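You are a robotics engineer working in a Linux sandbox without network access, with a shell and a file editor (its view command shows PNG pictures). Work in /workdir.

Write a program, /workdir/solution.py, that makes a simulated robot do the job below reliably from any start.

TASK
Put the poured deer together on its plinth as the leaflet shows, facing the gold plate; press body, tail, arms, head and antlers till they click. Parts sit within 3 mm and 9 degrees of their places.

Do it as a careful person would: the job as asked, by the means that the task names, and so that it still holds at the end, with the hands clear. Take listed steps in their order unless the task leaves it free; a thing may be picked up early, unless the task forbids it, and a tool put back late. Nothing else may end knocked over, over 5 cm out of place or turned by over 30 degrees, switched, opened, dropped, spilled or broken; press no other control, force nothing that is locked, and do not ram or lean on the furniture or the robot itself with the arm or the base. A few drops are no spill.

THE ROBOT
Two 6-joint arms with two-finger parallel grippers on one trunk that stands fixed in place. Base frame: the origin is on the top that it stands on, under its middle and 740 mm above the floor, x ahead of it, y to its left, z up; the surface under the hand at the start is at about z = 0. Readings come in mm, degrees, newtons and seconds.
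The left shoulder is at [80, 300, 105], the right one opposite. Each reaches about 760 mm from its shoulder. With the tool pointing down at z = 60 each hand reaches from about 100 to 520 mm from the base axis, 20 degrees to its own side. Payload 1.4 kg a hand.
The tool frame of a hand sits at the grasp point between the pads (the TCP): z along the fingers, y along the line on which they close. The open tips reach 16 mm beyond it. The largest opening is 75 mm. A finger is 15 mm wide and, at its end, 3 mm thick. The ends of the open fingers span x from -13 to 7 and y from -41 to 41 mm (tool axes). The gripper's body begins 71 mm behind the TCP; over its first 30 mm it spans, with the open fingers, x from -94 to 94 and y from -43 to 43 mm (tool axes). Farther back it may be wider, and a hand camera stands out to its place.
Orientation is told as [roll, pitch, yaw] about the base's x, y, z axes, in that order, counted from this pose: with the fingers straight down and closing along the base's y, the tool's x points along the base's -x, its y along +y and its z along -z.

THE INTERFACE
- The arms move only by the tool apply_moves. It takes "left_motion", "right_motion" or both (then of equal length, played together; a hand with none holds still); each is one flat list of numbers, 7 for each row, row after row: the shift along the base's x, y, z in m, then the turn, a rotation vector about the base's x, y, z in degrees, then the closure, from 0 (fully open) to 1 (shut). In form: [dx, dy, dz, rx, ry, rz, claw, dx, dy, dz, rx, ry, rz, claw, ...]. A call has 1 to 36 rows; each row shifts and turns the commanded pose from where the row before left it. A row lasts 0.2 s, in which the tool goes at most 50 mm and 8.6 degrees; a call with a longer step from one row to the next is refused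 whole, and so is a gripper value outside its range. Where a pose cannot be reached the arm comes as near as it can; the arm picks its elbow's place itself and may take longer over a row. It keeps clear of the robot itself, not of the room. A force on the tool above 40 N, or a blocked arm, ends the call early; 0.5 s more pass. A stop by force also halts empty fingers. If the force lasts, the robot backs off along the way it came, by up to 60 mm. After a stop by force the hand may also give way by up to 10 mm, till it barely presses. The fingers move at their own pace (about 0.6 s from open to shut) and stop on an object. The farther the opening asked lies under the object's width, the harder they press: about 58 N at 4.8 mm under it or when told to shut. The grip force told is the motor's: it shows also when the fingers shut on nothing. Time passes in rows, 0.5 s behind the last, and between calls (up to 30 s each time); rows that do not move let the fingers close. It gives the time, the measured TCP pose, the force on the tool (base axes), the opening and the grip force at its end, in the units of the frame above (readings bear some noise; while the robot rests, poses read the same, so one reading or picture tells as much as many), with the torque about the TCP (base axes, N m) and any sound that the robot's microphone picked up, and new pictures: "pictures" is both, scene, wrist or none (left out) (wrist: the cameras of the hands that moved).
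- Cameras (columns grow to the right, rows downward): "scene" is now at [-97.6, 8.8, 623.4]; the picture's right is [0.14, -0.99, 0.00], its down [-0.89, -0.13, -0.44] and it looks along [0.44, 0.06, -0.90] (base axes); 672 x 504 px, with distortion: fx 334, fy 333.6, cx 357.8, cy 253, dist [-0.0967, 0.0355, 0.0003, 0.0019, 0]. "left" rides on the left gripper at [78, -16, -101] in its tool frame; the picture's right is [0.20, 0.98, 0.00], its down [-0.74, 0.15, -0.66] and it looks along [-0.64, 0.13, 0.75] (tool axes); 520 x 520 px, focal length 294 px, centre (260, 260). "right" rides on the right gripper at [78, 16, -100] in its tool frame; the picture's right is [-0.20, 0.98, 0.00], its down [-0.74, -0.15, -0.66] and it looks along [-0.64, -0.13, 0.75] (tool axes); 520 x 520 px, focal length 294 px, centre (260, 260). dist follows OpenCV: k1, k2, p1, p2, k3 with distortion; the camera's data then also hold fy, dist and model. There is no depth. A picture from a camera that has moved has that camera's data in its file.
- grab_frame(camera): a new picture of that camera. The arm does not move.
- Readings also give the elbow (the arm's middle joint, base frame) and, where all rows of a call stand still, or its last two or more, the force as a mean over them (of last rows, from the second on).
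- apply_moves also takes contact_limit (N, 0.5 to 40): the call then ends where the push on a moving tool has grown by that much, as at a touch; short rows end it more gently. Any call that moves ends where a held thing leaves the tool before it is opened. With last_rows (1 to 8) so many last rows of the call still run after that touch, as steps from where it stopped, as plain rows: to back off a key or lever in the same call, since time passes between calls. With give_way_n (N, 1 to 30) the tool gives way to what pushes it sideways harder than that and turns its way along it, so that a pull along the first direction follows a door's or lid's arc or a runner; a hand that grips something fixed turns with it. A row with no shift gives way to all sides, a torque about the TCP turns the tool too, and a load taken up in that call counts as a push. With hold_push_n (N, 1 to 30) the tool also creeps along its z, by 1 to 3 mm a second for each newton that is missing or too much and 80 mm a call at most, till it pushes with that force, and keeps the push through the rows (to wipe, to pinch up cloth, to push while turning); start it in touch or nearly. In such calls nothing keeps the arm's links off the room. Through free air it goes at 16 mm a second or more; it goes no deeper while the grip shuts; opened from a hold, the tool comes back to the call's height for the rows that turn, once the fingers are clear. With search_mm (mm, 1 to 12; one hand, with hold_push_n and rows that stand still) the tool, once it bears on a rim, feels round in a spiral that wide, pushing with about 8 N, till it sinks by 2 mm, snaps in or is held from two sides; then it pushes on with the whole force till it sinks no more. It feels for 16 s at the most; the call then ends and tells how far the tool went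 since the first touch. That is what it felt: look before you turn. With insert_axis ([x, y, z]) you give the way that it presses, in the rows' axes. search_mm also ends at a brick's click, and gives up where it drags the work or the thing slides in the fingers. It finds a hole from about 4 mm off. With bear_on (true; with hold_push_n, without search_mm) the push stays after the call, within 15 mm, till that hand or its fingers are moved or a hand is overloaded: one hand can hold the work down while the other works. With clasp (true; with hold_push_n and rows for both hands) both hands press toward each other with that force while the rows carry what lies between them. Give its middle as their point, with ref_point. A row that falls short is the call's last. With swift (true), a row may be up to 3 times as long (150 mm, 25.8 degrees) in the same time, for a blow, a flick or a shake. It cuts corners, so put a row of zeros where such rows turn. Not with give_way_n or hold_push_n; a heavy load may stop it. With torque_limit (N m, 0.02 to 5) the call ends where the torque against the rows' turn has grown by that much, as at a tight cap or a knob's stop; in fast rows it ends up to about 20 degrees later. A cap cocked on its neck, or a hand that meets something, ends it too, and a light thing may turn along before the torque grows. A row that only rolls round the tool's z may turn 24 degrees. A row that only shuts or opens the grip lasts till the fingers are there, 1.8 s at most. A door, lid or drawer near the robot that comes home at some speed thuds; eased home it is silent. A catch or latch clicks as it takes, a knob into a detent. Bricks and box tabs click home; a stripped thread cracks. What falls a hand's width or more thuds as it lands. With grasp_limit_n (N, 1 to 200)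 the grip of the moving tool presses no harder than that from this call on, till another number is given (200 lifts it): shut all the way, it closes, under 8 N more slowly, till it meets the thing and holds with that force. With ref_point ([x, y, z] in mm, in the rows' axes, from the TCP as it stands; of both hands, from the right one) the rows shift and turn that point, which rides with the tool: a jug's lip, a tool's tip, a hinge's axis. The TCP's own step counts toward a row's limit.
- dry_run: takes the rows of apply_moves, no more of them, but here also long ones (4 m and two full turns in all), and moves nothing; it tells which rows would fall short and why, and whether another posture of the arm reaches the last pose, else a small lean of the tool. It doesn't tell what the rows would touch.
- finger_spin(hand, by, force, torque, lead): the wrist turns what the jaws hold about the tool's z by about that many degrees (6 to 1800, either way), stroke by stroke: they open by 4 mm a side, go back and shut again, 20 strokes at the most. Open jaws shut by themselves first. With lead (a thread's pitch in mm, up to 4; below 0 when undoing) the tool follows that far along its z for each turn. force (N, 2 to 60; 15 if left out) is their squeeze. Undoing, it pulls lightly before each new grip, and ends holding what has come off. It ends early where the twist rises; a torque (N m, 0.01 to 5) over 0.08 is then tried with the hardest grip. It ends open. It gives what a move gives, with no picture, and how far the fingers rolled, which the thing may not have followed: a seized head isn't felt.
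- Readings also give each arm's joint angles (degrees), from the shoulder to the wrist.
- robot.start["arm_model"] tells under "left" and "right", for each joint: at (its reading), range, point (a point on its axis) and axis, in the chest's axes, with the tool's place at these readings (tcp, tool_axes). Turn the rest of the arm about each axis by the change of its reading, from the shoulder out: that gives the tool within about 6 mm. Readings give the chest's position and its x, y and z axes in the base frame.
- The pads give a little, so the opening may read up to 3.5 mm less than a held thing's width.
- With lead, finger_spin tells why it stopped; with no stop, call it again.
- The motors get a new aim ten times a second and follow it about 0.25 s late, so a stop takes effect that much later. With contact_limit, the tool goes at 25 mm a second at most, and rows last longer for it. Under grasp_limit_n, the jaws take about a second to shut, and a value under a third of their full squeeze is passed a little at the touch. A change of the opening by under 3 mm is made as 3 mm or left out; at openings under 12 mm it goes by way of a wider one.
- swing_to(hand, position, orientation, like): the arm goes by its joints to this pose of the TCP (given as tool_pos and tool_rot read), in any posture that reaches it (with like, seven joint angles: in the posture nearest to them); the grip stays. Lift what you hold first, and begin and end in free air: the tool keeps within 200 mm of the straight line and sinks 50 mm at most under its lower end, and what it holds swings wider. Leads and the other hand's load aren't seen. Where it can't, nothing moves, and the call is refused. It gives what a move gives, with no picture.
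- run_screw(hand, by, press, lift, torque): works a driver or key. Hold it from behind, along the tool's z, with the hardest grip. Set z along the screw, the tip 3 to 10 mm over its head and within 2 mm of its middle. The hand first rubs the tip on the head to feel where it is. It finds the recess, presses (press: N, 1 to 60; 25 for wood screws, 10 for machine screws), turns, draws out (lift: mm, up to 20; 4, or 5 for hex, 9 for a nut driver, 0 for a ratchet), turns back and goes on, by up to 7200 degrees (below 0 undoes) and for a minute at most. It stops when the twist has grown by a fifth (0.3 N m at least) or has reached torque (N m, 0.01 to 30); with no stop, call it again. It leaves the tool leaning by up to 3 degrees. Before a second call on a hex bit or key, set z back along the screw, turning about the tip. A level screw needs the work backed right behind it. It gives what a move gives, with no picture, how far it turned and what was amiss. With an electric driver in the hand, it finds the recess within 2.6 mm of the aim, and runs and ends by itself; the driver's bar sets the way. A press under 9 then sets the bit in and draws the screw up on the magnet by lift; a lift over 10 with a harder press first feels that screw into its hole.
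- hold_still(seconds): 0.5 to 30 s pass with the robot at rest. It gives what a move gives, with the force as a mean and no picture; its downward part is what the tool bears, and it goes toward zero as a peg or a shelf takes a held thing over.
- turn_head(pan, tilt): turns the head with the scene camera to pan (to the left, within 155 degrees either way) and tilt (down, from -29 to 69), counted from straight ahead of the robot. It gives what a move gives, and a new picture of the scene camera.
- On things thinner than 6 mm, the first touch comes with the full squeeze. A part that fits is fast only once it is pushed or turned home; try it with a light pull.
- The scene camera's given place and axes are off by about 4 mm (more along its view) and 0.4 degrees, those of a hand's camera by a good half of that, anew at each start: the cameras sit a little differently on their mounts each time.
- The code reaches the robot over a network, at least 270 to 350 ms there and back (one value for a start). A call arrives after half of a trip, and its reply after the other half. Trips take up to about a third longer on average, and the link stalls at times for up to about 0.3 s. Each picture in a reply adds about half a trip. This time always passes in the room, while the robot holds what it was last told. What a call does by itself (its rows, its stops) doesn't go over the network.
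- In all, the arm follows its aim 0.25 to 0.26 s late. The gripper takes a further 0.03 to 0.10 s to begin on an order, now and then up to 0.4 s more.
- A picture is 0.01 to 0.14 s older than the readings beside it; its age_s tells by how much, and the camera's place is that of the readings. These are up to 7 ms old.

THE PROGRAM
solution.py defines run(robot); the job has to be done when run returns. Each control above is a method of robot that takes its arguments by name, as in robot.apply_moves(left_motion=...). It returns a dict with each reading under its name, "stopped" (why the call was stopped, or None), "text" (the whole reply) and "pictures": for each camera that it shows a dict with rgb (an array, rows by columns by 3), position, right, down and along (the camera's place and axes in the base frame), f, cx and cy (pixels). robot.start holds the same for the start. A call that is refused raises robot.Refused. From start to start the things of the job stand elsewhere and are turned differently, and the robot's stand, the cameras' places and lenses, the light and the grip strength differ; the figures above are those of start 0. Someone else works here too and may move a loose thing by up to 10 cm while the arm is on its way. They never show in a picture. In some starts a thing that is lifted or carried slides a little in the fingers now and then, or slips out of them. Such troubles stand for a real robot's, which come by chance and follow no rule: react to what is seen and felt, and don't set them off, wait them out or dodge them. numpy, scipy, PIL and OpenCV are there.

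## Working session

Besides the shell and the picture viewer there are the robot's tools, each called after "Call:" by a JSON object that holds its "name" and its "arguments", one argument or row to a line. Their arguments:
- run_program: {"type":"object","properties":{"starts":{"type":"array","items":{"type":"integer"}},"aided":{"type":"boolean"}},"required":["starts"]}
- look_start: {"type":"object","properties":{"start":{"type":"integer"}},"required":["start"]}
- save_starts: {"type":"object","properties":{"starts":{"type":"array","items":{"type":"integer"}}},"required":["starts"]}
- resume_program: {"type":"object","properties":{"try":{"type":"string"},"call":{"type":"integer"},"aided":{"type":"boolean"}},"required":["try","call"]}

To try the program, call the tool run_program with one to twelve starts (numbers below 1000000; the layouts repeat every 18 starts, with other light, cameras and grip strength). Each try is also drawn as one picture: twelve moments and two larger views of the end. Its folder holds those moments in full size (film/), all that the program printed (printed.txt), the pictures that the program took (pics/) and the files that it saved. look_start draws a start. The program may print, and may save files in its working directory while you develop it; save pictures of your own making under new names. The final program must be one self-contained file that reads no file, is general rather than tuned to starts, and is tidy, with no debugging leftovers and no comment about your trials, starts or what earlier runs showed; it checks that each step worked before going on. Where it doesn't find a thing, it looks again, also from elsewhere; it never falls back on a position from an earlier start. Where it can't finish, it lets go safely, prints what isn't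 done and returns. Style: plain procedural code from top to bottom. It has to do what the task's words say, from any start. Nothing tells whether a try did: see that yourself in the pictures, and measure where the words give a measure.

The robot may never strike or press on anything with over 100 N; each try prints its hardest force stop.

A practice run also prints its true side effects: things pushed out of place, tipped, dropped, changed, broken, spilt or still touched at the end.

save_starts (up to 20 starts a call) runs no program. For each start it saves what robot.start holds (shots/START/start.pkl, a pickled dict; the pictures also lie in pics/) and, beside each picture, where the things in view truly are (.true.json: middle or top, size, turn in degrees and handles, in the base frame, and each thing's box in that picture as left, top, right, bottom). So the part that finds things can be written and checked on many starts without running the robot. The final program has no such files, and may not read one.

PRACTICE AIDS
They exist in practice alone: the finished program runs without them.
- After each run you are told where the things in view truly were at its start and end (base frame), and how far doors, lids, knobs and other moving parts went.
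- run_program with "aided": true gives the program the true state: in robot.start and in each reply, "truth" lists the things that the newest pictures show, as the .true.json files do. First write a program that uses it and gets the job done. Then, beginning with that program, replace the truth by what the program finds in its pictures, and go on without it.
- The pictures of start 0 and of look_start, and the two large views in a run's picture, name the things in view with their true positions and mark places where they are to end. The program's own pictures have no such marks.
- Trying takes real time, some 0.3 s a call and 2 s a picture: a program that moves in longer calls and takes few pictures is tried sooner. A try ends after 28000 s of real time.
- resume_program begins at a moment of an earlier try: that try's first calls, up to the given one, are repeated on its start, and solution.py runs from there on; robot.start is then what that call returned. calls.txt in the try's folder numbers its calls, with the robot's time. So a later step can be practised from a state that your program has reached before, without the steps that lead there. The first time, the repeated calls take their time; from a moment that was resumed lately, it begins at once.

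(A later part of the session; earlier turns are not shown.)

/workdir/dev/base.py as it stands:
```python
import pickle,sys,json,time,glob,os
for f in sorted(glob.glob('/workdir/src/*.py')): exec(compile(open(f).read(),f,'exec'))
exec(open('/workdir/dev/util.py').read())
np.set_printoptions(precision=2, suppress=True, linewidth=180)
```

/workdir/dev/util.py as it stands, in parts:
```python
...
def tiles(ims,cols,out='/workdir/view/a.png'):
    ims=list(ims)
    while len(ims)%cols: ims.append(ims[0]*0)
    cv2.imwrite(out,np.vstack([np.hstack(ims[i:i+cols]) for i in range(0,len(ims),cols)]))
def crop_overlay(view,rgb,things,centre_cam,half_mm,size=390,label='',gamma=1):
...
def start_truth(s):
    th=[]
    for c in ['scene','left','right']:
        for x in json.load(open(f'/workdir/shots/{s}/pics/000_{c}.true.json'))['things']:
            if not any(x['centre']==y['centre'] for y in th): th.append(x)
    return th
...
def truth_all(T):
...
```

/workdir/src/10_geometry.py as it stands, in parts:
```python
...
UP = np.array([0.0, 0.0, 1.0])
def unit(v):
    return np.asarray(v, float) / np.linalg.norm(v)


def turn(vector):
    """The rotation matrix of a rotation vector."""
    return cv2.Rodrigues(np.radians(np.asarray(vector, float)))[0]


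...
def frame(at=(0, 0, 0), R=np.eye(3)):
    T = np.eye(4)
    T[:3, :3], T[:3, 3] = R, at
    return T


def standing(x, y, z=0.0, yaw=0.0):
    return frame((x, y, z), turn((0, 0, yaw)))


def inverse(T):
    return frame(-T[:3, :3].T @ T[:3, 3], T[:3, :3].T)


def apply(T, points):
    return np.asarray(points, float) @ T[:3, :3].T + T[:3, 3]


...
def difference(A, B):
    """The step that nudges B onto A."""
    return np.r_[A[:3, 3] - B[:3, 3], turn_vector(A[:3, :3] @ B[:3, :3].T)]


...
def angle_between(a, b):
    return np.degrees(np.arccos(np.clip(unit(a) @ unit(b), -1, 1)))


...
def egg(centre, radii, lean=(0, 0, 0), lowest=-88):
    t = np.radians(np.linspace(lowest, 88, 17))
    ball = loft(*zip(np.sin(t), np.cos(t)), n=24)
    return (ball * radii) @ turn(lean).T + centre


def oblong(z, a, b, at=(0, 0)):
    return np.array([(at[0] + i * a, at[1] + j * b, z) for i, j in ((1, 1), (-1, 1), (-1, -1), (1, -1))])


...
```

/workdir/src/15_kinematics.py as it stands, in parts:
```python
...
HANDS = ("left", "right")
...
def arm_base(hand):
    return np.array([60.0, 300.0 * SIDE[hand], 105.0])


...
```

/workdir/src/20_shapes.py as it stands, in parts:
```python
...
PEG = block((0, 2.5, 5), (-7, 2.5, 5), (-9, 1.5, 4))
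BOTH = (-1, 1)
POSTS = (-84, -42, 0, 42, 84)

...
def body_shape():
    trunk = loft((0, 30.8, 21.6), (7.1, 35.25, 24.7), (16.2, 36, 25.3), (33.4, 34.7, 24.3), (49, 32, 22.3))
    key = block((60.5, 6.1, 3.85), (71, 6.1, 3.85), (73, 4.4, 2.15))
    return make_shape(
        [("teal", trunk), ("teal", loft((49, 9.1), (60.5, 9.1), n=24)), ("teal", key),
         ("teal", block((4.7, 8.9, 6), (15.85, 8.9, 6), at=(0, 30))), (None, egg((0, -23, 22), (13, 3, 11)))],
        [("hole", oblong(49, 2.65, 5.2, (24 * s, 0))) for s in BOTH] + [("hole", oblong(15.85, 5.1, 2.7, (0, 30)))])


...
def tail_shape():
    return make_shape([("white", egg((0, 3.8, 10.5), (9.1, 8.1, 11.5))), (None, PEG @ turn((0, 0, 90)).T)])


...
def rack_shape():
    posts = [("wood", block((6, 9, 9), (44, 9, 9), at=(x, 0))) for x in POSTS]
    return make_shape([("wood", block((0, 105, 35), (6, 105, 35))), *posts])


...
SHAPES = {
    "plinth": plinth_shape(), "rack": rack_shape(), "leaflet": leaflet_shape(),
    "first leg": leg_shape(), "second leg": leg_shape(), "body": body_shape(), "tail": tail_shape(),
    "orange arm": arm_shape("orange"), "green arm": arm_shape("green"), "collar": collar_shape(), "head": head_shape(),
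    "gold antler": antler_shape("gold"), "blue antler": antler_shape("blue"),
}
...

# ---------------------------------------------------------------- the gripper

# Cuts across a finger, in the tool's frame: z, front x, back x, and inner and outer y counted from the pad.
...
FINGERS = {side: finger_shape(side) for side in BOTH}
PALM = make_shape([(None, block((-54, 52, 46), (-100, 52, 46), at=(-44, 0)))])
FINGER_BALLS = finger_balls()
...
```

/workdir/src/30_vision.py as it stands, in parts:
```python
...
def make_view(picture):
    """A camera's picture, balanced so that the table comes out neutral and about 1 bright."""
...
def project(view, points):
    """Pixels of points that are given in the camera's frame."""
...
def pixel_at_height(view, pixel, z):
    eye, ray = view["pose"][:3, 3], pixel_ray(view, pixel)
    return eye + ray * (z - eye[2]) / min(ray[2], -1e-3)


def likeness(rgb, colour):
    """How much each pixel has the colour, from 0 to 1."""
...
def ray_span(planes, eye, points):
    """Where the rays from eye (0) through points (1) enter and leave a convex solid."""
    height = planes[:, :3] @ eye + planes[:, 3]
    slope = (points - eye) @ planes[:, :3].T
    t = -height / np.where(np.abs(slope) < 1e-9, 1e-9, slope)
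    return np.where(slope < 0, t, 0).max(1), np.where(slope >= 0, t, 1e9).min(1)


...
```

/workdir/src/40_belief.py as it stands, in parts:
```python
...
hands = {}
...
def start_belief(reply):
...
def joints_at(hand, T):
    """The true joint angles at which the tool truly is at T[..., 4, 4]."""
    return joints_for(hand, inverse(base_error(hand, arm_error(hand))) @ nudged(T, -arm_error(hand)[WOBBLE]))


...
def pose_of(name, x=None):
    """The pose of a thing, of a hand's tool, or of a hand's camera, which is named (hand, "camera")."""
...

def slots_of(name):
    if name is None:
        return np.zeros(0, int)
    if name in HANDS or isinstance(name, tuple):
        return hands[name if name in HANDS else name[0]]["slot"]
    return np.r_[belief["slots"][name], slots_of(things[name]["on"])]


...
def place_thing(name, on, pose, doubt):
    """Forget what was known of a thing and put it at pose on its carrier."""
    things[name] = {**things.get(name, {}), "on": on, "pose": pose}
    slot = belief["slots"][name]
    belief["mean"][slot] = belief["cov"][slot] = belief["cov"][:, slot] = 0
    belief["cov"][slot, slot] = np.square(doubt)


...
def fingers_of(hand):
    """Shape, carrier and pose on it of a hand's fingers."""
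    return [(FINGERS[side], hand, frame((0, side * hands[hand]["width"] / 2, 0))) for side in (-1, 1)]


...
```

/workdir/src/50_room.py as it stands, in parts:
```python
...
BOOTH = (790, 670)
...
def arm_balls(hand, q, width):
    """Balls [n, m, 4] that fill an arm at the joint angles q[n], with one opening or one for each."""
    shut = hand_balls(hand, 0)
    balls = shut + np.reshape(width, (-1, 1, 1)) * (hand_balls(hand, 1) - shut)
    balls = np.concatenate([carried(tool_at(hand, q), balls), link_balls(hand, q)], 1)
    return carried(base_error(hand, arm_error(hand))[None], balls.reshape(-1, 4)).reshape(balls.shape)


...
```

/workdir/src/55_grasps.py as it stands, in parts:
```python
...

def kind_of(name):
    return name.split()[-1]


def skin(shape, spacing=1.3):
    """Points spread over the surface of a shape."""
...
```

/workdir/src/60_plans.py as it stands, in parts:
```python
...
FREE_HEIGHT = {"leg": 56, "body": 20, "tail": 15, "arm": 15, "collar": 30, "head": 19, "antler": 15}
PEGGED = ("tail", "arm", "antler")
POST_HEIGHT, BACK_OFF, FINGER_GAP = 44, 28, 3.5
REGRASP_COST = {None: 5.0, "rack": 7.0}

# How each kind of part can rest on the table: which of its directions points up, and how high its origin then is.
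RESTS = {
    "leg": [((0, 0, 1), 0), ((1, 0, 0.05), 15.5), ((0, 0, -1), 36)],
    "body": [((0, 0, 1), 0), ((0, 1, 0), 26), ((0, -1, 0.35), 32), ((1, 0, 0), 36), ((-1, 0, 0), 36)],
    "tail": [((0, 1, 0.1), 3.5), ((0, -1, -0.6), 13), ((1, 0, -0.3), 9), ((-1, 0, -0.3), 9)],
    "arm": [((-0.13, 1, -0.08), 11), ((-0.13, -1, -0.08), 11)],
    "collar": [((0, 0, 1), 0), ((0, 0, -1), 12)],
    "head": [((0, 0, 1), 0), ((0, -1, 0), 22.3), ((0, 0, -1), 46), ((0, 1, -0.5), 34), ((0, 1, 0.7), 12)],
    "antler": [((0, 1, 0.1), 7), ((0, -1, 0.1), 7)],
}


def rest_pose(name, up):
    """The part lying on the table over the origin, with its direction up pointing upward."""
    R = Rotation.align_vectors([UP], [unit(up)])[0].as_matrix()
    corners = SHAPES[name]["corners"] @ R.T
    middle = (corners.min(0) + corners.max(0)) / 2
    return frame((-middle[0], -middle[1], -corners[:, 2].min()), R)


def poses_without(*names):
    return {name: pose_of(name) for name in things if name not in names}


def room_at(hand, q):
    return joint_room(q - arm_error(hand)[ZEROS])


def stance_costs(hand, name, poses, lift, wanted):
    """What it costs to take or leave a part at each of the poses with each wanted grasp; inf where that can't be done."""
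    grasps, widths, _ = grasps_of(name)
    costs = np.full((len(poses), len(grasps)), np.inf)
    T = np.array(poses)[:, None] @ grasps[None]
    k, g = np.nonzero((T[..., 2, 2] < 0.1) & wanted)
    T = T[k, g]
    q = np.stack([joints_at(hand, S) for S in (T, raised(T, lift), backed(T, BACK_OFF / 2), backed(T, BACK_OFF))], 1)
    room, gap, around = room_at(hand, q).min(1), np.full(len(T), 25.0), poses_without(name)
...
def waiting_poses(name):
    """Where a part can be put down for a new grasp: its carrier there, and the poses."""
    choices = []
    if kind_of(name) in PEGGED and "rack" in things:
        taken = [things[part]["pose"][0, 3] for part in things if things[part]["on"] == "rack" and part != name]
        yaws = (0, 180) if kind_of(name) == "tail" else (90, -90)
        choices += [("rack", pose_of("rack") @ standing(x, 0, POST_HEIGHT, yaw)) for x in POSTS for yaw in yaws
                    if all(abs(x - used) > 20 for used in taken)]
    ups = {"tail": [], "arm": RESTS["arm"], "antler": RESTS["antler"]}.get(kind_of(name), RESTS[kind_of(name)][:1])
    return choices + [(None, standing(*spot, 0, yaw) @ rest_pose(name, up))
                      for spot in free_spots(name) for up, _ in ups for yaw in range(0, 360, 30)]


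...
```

View /workdir/view/g_body.png

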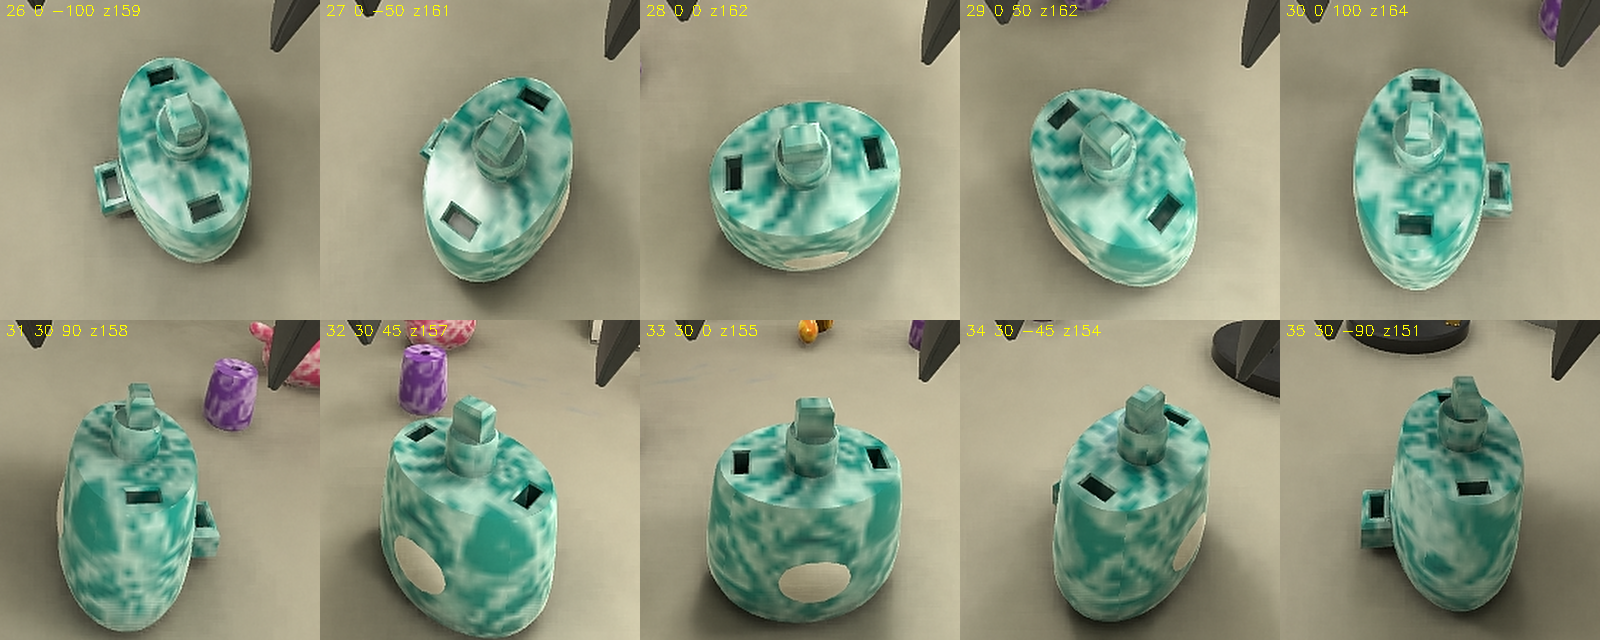

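```bash
cd /workdir && python - <<'E'
s=open('src/20_shapes.py').read()
s=s.replace("(None, egg((0, -23, 22), (13, 3, 11)))","(None, egg((0, -24.6, 22), (10.5, 1.4, 8)))")
s=s.replace('''(None, PEG @ turn((0, 0, 90)).T)''','''("white", PEG @ turn((0, 0, 90)).T), ("white", oblong(3, 5, 2.5).tolist() + oblong(0, 5, 2.5).tolist())''') if False else s
open('src/20_shapes.py','w').write(s)
s=open('src/60_plans.py').read()
a=s.index('# How each kind of part can rest'); b=s.index('def poses_without')
s=s[:a]+'\n'+s[b:]
s=s.replace('for up, _ in ups','for up in ups').replace('POST_HEIGHT, BACK_OFF, FINGER_GAP = 44, 28, 3.5','BACK_OFF, FINGER_GAP = 28, 3.5').replace('PEGGED = ("tail", "arm", "antler")\n','')
s=s.replace('''def poses_without(*names):
    return {name: pose_of(name) for name in things if name not in names}


''','')
open('src/60_plans.py','w').write(s)
s=open('src/55_grasps.py').read()
s=s.replace('''def kind_of(name):
    return name.split()[-1]


''','')
open('src/55_grasps.py','w').write(s)
s=open('src/20_shapes.py').read()
s=s.replace('POSTS = (-84, -42, 0, 42, 84)','POSTS, POST_HEIGHT = (-84, -42, 0, 42, 84), 44').replace('(44, 9, 9)','(POST_HEIGHT, 9, 9)')
s=s.replace('''# ---------------------------------------------------------------- the gripper
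''','''PEGGED = ("tail", "arm", "antler")

# The ways in which each kind of thing can rest on the table, told by its direction that then points up.
RESTS = {
    "leg": [UP, (1, 0, 0.05), -UP],
    "body": [UP, (0, 1, 0), (0, -1, 0.35), (1, 0, 0), (-1, 0, 0)],
    "tail": [(0, 1, 0.1), (0, -1, 0.4), (1, 0, 0.3), (-1, 0, 0.3)],
    "arm": [(-0.13, 1, -0.08), (-0.13, -1, -0.08)],
    "collar": [UP],
    "head": [UP, (0, -1, 0), -UP, (0, 1, -0.5), (0, 1, 0.7)],
    "antler": [(0, 1, 0.1), (0, -1, 0.1)],
}


def kind_of(name):
    return name.split()[-1]


def colour_of(name):
    return SHAPES[name]["pieces"][0]["colour"]


def middle_of(name, pose):
    corners = apply(pose, SHAPES[name]["corners"])
    return (corners.min(0) + corners.max(0)) / 2


def rest_pose(name, up):
    """A thing resting on the table over the origin, with its direction up pointing upward."""
    T = frame(R=Rotation.align_vectors([UP], [unit(up)])[0].as_matrix())
    return frame((*-middle_of(name, T)[:2], -apply(T, SHAPES[name]["corners"])[:, 2].min())) @ T


def post_poses(name):
    """The poses in which a part with a peg can stand in the rack."""
    return [standing(x, 0, POST_HEIGHT, yaw) for x in POSTS for yaw in ((0, 180) if name == "tail" else (90, -90))]


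# ---------------------------------------------------------------- the gripper
''')
open('src/20_shapes.py','w').write(s)
s=open('src/40_belief.py').read()
s=s.replace('''def slots_of(name):''','''def poses_without(*names):
    return {name: pose_of(name) for name in things if name not in names}


def slots_of(name):''')
s=s.replace('''    return [(FINGERS[side], hand, frame((0, side * hands[hand]["width"] / 2, 0))) for side in (-1, 1)]''','''    return [(FINGERS[side], hand, frame((0, side * hands[hand]["width"] / 2, 0))) for side in BOTH] + [(PALM, hand, np.eye(4))]''')
open('src/40_belief.py','w').write(s)
s=open('src/50_room.py').read()
s+='''

def joints_now(hand):
    return joints_at(hand, pose_of(hand))


def balls_now(hand):
    return arm_balls(hand, joints_now(hand)[None], hands[hand]["width"])[0]
'''
open('src/50_room.py','w').write(s)
E
cat > src/52_finding.py <<'E'
# ---------------------------------------------------------------- finding things


def paint(image, view, points, value, origin=(0, 0)):
    """Fill the outline of points that are given in the camera's frame."""
    if points[:, 2].min() > 10:
        hull = cv2.convexHull((project(view, points) - origin).astype(np.float32))
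        cv2.fillConvexPoly(image, np.round(hull * 8).astype(np.int32), value, shift=3)


def open_pixels(view, name):
    """1 where neither the robot nor another known thing is in the picture, else 0."""
    back, taken = inverse(view["pose"]), np.zeros(view["rgb"].shape[:2], np.uint8)
    for other_name, pose in poses_without(name).items():
        if other_name != "rack" or kind_of(name) not in PEGGED or not view.get("on rack"):
            corners = apply(back @ pose, SHAPES[other_name]["corners"])
            for piece in SHAPES[other_name]["pieces"]:
                paint(taken, view, corners[piece["index"]], 1)
    for hand in HANDS:
        for shape, _, T in fingers_of(hand):
            corners = apply(back @ pose_of(hand) @ T, shape["corners"])
            for piece in shape["pieces"]:
                paint(taken, view, corners[piece["index"]], 1)
        for *centre, radius in np.vstack([balls_now(hand)[2 * len(FINGER_BALLS):], (*arm_base(hand), 50)]):
            centre = apply(back, centre)
            if centre[2] > 1.5 * radius and np.hypot(*centre[:2]) < 1.6 * centre[2]:
                size = radius * view["focal"][0] / centre[2]
                cv2.circle(taken, tuple(np.round(project(view, centre)).astype(int).tolist()), int(size), 1, -1)
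    return 1.0 - cv2.dilate(taken, np.ones((3, 3), np.uint8)).astype(np.float32)


def evidence_for(view, name):
    """For each colour of a thing, how far each pixel speaks for it (up to 0.5) or against it."""
    free = open_pixels(view, name)
    colours = dict.fromkeys(piece["colour"] for piece in SHAPES[name]["pieces"] if piece["colour"] != "steel")
    likes = {colour: likeness(view["rgb"], colour or colour_of(name)) for colour in colours}
    if "white" in likes:
        grey = view["rgb"].max(2)
        around = cv2.medianBlur(np.clip(grey * 128, 0, 255).astype(np.uint8), 51) / 128 if name != "leaflet" else 0.85
        likes["white"] = np.clip(likes["white"] * 3, 0, 1) * np.clip((grey / (around + 0.02) - 1) / 0.2, 0, 1)
    return {colour: (free * (like - 0.5) * (1 if colour else -1)).astype(np.float32) for colour, like in likes.items()}


def colour_fit(view, evidence, name, pose, radius):
    """How well a thing at pose explains the picture's colours when shifted by up to radius pixels: gain, area, shift."""
    shape, T = SHAPES[name], inverse(view["pose"]) @ pose
    corners = apply(T, shape["corners"])
    pixels = project(view, corners)
    low, high = np.floor(pixels.min(0)).astype(int), np.ceil(pixels.max(0)).astype(int) + 1
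    size = np.array(view["rgb"].shape[1::-1])
    if corners[:, 2].min() < 20 or (high < 0).any() or (low > size).any() or (high - low).max() > 700:
        return -np.inf, 1, np.zeros(2)
    colours, eye = list(evidence), inverse(T)[:3, 3]
    labels = np.zeros((high - low)[::-1], np.uint8)
    main = [piece for piece in shape["pieces"] if piece["colour"] == colours[0]]
    under, over = [], []
    for piece in shape["pieces"]:
        if piece["colour"] in colours[1:]:
            nearest = shape["corners"][piece["index"][np.argmin(corners[piece["index"], 2])]][None]
            enter, leave = ray_span(main[0]["planes"], eye, nearest)
            (under if enter[0] < min(leave[0], 1 - 2 / np.linalg.norm(eye)) else over).append(piece)
    for piece in under + main + over:
        paint(labels, view, corners[piece["index"]], colours.index(piece["colour"]) + 1, low)
    gain = 0
    for number, colour in enumerate(colours):
        window = cv2.warpAffine(evidence[colour], np.c_[np.eye(2), radius - low], tuple((high - low + 2 * radius).tolist()))
        gain = gain + cv2.matchTemplate(window, (labels == number + 1).astype(np.float32), cv2.TM_CCORR)
    _, best, _, at = cv2.minMaxLoc(gain)
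    return best, max((labels > 0).sum(), 1), np.array(at) - radius


def shifted_to(view, name, pose, pixel):
    """The pose slid along the table until the thing's middle shows at the pixel."""
    middle = middle_of(name, pose)
    return frame(pixel_at_height(view, pixel, middle[2]) - middle) @ pose


def fit_on_table(view, evidence, name, poses, radius):
    """The best of the poses, each slid to where it fits best: gain, area and pose."""
    fits = [(*colour_fit(view, evidence, name, pose, radius), pose) for pose in poses]
    gain, area, shift, pose = max(fits, key=lambda fit: fit[0])
    pixel = project(view, apply(inverse(view["pose"]), middle_of(name, pose)))
    return gain, area, shifted_to(view, name, pose, pixel + shift)


def turned(name, pose, angle):
    middle = middle_of(name, pose)
    return frame(middle) @ standing(0, 0, 0, angle) @ frame(-middle) @ pose


def sightings(view, name, ups):
    """Poses on the table that would explain a patch of the thing's colour, with their merit (0 to 1), best first."""
    evidence, found = evidence_for(view, name), []
    main = evidence[colour_of(name)]
    patches = cv2.morphologyEx((main > 0.05).astype(np.uint8), cv2.MORPH_CLOSE, np.ones((3, 3), np.uint8))
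    count, labels, stats, centres = cv2.connectedComponentsWithStats(patches)
    rests = [rest_pose(name, up) for up in ups]
    for patch in np.argsort(-stats[1:, cv2.CC_STAT_AREA])[:12] + 1:
        first = shifted_to(view, name, rests[0], centres[patch])
        x, y, _ = middle_of(name, first)
        area = colour_fit(view, evidence, name, first, 0)[1]
        if not (20 < x < BOOTH[0] and abs(y) < BOOTH[1] and 0.25 < stats[patch, cv2.CC_STAT_AREA] / area < 4):
            continue
        radius, fits = int(0.25 * np.sqrt(area)) + 2, []
        for rest in rests:
            yaws = [0] if kind_of(name) == "leg" and abs(rest[2, 2]) > 0.9 else range(0, 360, 15)
            poses = [shifted_to(view, name, standing(0, 0, 0, yaw) @ rest, centres[patch]) for yaw in yaws]
            pose = fit_on_table(view, evidence, name, poses, radius)[2]
            gain, area, pose = fit_on_table(view, evidence, name, [turned(name, pose, a) for a in (0, -4, 4, -8, 8)], 3)
            fits.append((gain * (1.04 if rest[2, 2] > 0.99 else 1), area, pose))
        gain, area, pose = max(fits, key=lambda fit: fit[0])
        found.append((2 * gain / max(area, stats[patch, cv2.CC_STAT_AREA]), pose))
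    return sorted(found, key=lambda sighting: -sighting[0])


def sighting_on_rack(view, name):
    """The post and turn in the rack that best explain the part's colour, with their merit."""
    view = {**view, "on rack": True}
    evidence, rack = evidence_for(view, name), pose_of("rack")
    fits = [(*colour_fit(view, evidence, name, rack @ pose, 2)[:2], pose) for pose in post_poses(name)]
    gain, area, pose = max(fits, key=lambda fit: fit[0])
    return 2 * gain / area, pose
E
cat > /tmp/l.py <<'E'
exec(open('/workdir/dev/base.py').read())
for s in map(int,sys.argv[1:]):
    st=pickle.load(open(f'shots/{s}/start.pkl','rb')); start_belief(st); t0=time.time()
    tr=truth_all(start_truth(s)); v=make_view(st['pictures']['scene']); line=[]
    for n in ('leaflet','rack','plinth','body','head','first leg','second leg','collar','orange arm','green arm'):
        f=sightings(v,n,RESTS.get(kind_of(n),[UP]))
        if not f: line.append(n[:3]+' none'); continue
        m,P=f[0]; c=[tr[k][1] for k in tr if kind_of(k)=='leg'] if 'leg' in n else [tr[n][1]] if n in tr else [np.eye(4)]
        d=min((difference(P,T) for T in c),key=lambda d:np.linalg.norm(d[:3]))
        line.append(f"{n[:3]} {m:.2f}/{f[1][0] if len(f)>1 else 0:.2f} {np.linalg.norm(d[:3]):.0f}mm {np.linalg.norm(d[3:]) if 'leg' not in n else angle_between(P[:3,2],UP):.0f}°")
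        if m>0.3: place_thing(n,None,P,np.ones(6))
    for n in ('tail','gold antler','blue antler'):
        m,P=sighting_on_rack(v,n); d=difference(pose_of('rack')@P,tr['rack'][1]@tr[n][1]); line.append(f"{n[:3]} {m:.2f} {np.linalg.norm(d[:3]):.0f} {np.linalg.norm(d[3:]):.0f}°")
    print(s,' | '.join(line),int(time.time()-t0),flush=True)
E
export OMP_NUM_THREADS=1 OPENBLAS_NUM_THREADS=1; (python /tmp/l.py 0 1 2 3 4 5 6 7 8 > /tmp/a.txt 2>&1 &  python /tmp/l.py 9 10 11 12 13 14 15 16 17 > /tmp/b.txt 2>&1; wait); cat /tmp/a.txt /tmp/b.txt
```

```text
0 lea none | rac 0.73/0.00 13mm 179° | pli 0.77/0.62 12mm 0° | bod 0.80/0.00 11mm 1° | hea 0.26/-0.16 11mm 7° | fir 0.78/0.75 38mm 180° | sec 0.75/0.00 38mm 180° | col 0.41/-0.11 10mm 59° | ora 0.50/0.00 12mm 5° | gre 0.82/0.08 14mm 3° | tai 0.31 13 1° | gol -0.39 13 1° | blu 0.26 11 1° 2
1 lea none | rac 0.76/0.00 2mm 179° | pli 0.82/0.46 2mm 0° | bod 0.76/0.00 0mm 3° | hea 0.71/-0.10 44mm 179° | fir 0.74/0.72 36mm 180° | sec 0.72/0.00 36mm 180° | col 0.28/0.00 2mm 7° | ora 0.44/0.00 29mm 177° | gre 0.70/-0.22 2mm 3° | tai 0.32 2 1° | gol -0.51 2 1° | blu 0.11 4 1° 2
2 lea 0.52/0.46 3mm 2° | rac 0.76/0.00 4mm 178° | pli 0.91/0.45 6mm 0° | bod 0.86/0.00 52mm 90° | hea 0.51/-0.42 46mm 179° | fir 0.79/0.78 36mm 180° | sec 0.78/0.00 37mm 180° | col 0.42/0.00 4mm 3° | ora 0.55/0.00 5mm 4° | gre 0.87/0.00 5mm 2° | tai 0.54 4 2° | gol -0.10 2 2° | blu 0.42 6 2° 3
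3 lea 0.38/0.00 346mm 52° | rac 0.69/0.00 3mm 178° | pli 0.78/0.48 5mm 2° | bod 0.92/0.00 8mm 4° | hea 0.87/-0.49 7mm 2° | fir 0.75/0.75 36mm 180° | sec 0.75/0.00 36mm 180° | col 0.25/0.00 3mm 18° | ora none | gre 0.62/-0.20 4mm 3° | tai 0.22 42 2° | gol 0.01 84 2° | blu 0.00 6 2° 2
4 lea none | rac 0.75/0.00 4mm 179° | pli 0.84/0.47 3mm 1° | bod 0.87/0.00 2mm 1° | hea 0.71/-0.15 2mm 174° | fir 0.80/0.80 36mm 180° | sec 0.80/0.00 36mm 180° | col 0.31/-0.11 3mm 1° | ora 0.48/0.00 3mm 6° | gre 0.78/-0.23 2mm 2° | tai 0.12 4 1° | gol -0.20 4 1° | blu 0.24 3 1° 3
5 lea none | rac 0.75/0.00 3mm 178° | pli 0.71/0.59 1mm 1° | bod 0.66/0.00 3mm 4° | hea 0.78/-0.05 0mm 1° | fir 0.77/0.51 36mm 180° | sec 0.51/0.00 36mm 180° | col 0.49/0.07 4mm 96° | ora 0.52/0.00 6mm 4° | gre 0.74/-0.22 2mm 3° | tai 0.34 3 2° | gol -0.03 2 2° | blu 0.24 6 2° 3
6 lea 0.36/0.00 671mm 1° | rac 0.75/0.00 9mm 178° | pli 0.53/0.48 7mm 0° | bod 0.86/0.00 6mm 4° | hea 0.81/-0.12 7mm 1° | fir 0.79/0.79 37mm 180° | sec 0.79/0.00 37mm 180° | col 0.31/0.00 7mm 122° | ora 0.42/0.00 8mm 6° | gre 0.77/-0.23 9mm 4° | tai 0.30 9 2° | gol -0.27 8 2° | blu 0.22 12 2° 3
7 lea 0.28/0.00 596mm 22° | rac 0.75/0.00 7mm 179° | pli 0.83/0.48 11mm 4° | bod 0.88/0.00 10mm 6° | hea -0.15/-0.34 630mm 92° | fir 0.76/0.70 37mm 180° | sec 0.70/0.00 38mm 180° | col 0.53/0.04 10mm 68° | ora 0.46/0.00 11mm 5° | gre 0.79/-0.23 8mm 3° | tai 0.13 7 1° | gol 0.03 7 1° | blu 0.30 8 1° 2
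8 lea 0.24/0.00 483mm 3° | rac 0.77/0.00 11mm 179° | pli 0.84/0.42 11mm 1° | bod 0.56/0.00 12mm 8° | hea 0.86/-0.14 11mm 0° | fir 0.78/0.00 10mm 0° | sec none | col 0.37/0.00 11mm 109° | ora 0.36/0.00 11mm 4° | gre 0.80/-0.16 13mm 3° | tai 0.27 11 1° | gol -0.33 12 1° | blu 0.34 10 1° 2
9 lea 0.13/0.00 299mm 14° | rac 0.77/0.00 6mm 178° | pli 0.81/0.47 7mm 0° | bod 0.84/0.00 6mm 2° | hea 0.82/-0.18 7mm 1° | fir 0.80/0.69 36mm 180° | sec 0.69/0.00 36mm 180° | col 0.31/-0.04 8mm 72° | ora 0.54/0.00 4mm 8° | gre 0.77/-0.22 5mm 2° | tai 0.71 6 2° | gol -0.36 7 2° | blu 0.10 4 2° 2
10 lea 0.17/0.00 279mm 25° | rac 0.75/0.00 5mm 179° | pli 0.49/0.38 237mm 54° | bod 0.78/-0.02 52mm 155° | hea 0.72/-0.18 11mm 6° | fir 0.79/0.69 37mm 180° | sec 0.69/0.00 37mm 180° | col 0.22/-0.01 5mm 2° | ora 0.42/-0.40 10mm 6° | gre 0.80/-0.28 5mm 4° | tai 0.34 5 179° | gol 0.06 4 1° | blu 0.28 6 1° 2
11 lea none | rac 0.73/0.00 9mm 179° | pli 0.81/0.58 7mm 1° | bod 0.31/0.00 49mm 136° | hea 0.78/-0.10 7mm 0° | fir 0.71/0.00 37mm 180° | sec none | col 0.43/0.00 9mm 108° | ora 0.18/0.00 50mm 153° | gre 0.72/0.00 4mm 3° | tai 0.30 9 1° | gol -0.60 9 1° | blu 0.01 10 1° 2
12 lea 0.47/0.00 7mm 1° | rac 0.74/0.00 5mm 180° | pli 0.48/0.37 285mm 156° | bod 0.88/0.00 6mm 0° | hea 0.90/-0.47 9mm 2° | fir 0.82/0.78 8mm 0° | sec 0.78/0.00 37mm 180° | col 0.39/0.00 7mm 26° | ora 0.50/0.00 7mm 4° | gre 0.75/0.00 6mm 2° | tai 0.54 5 0° | gol -0.25 5 0° | blu 0.28 5 0° 3
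13 lea none | rac 0.72/0.00 6mm 180° | pli 0.77/0.45 7mm 2° | bod 0.80/0.00 4mm 1° | hea 0.82/-0.15 5mm 2° | fir 0.78/0.73 36mm 180° | sec 0.73/0.00 36mm 180° | col 0.10/-0.17 7mm 1° | ora 0.33/0.00 9mm 5° | gre 0.74/0.00 4mm 4° | tai 0.39 6 0° | gol -0.53 6 0° | blu 0.12 6 0° 3
14 lea 0.53/0.49 13mm 2° | rac 0.75/0.00 8mm 178° | pli 0.86/0.49 8mm 2° | bod 0.91/0.00 9mm 1° | hea 0.91/-0.49 10mm 0° | fir 0.75/0.58 36mm 180° | sec 0.58/0.00 37mm 180° | col 0.32/0.00 6mm 7° | ora 0.54/0.00 8mm 5° | gre 0.76/0.00 18mm 172° | tai 0.32 8 2° | gol -0.04 7 2° | blu 0.43 10 2° 2
15 lea 0.72/0.34 646mm 106° | rac 0.75/0.00 3mm 179° | pli 0.79/0.49 2mm 1° | bod 0.86/0.00 5mm 1° | hea 0.55/-0.18 2mm 2° | fir 0.78/0.76 5mm 0° | sec 0.76/0.00 36mm 180° | col 0.25/0.00 5mm 11° | ora none | gre -0.13/0.00 748mm 127° | tai 0.37 3 179° | gol 0.04 2 1° | blu 0.07 4 1° 2
16 lea 0.40/0.39 560mm 3° | rac 0.40/0.00 8mm 180° | pli 0.82/0.40 4mm 4° | bod 0.85/0.00 1mm 2° | hea 0.73/-0.20 4mm 2° | fir 0.84/0.48 4mm 0° | sec 0.48/0.00 36mm 180° | col 0.31/0.01 5mm 3° | ora none | gre -0.16/0.00 482mm 167° | tai 0.17 8 0° | gol 0.05 8 0° | blu 0.39 8 0° 3
17 lea none | rac 0.78/0.00 6mm 179° | pli 0.82/0.51 11mm 1° | bod 0.91/0.00 11mm 1° | hea 0.48/-0.17 13mm 28° | fir 0.80/0.78 37mm 180° | sec 0.78/0.00 37mm 180° | col 0.33/0.00 9mm 1° | ora 0.60/0.00 7mm 4° | gre 0.81/-0.13 10mm 3° | tai 0.10 6 1° | gol -0.15 6 1° | blu 0.36 8 1° 3
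```

```bash
cd /workdir && cat > /tmp/l.py <<'E'
exec(open('/workdir/dev/base.py').read())
ims=[]
for s in (0,10,13,6):
    st=pickle.load(open(f'shots/{s}/start.pkl','rb')); start_belief(st)
    tr=truth_all(start_truth(s)); v=make_view(st['pictures']['scene']); B=inverse(v['pose'])
    rgb=np.clip(v['rgb']*150,0,255).astype(np.uint8)
    for n,half in (('collar',30),('orange arm',35),('gold antler',50),('plinth',70),('leaflet',330)):
        P=tr[n][1] if tr[n][0] is None else tr['rack'][1]@tr[n][1]; c=apply(B,middle_of(n,P))
        e=evidence_for(v,n)[colour_of(n)]; e=np.dstack([np.clip((e+.5)*255,0,255).astype(np.uint8)]*3)
        ims+=[crop_overlay(v,rgb,[],c,half,200),crop_overlay(v,e,[],c,half,200)]
tiles(ims,10)
E
python /tmp/l.py
```

```text
(no output)
```

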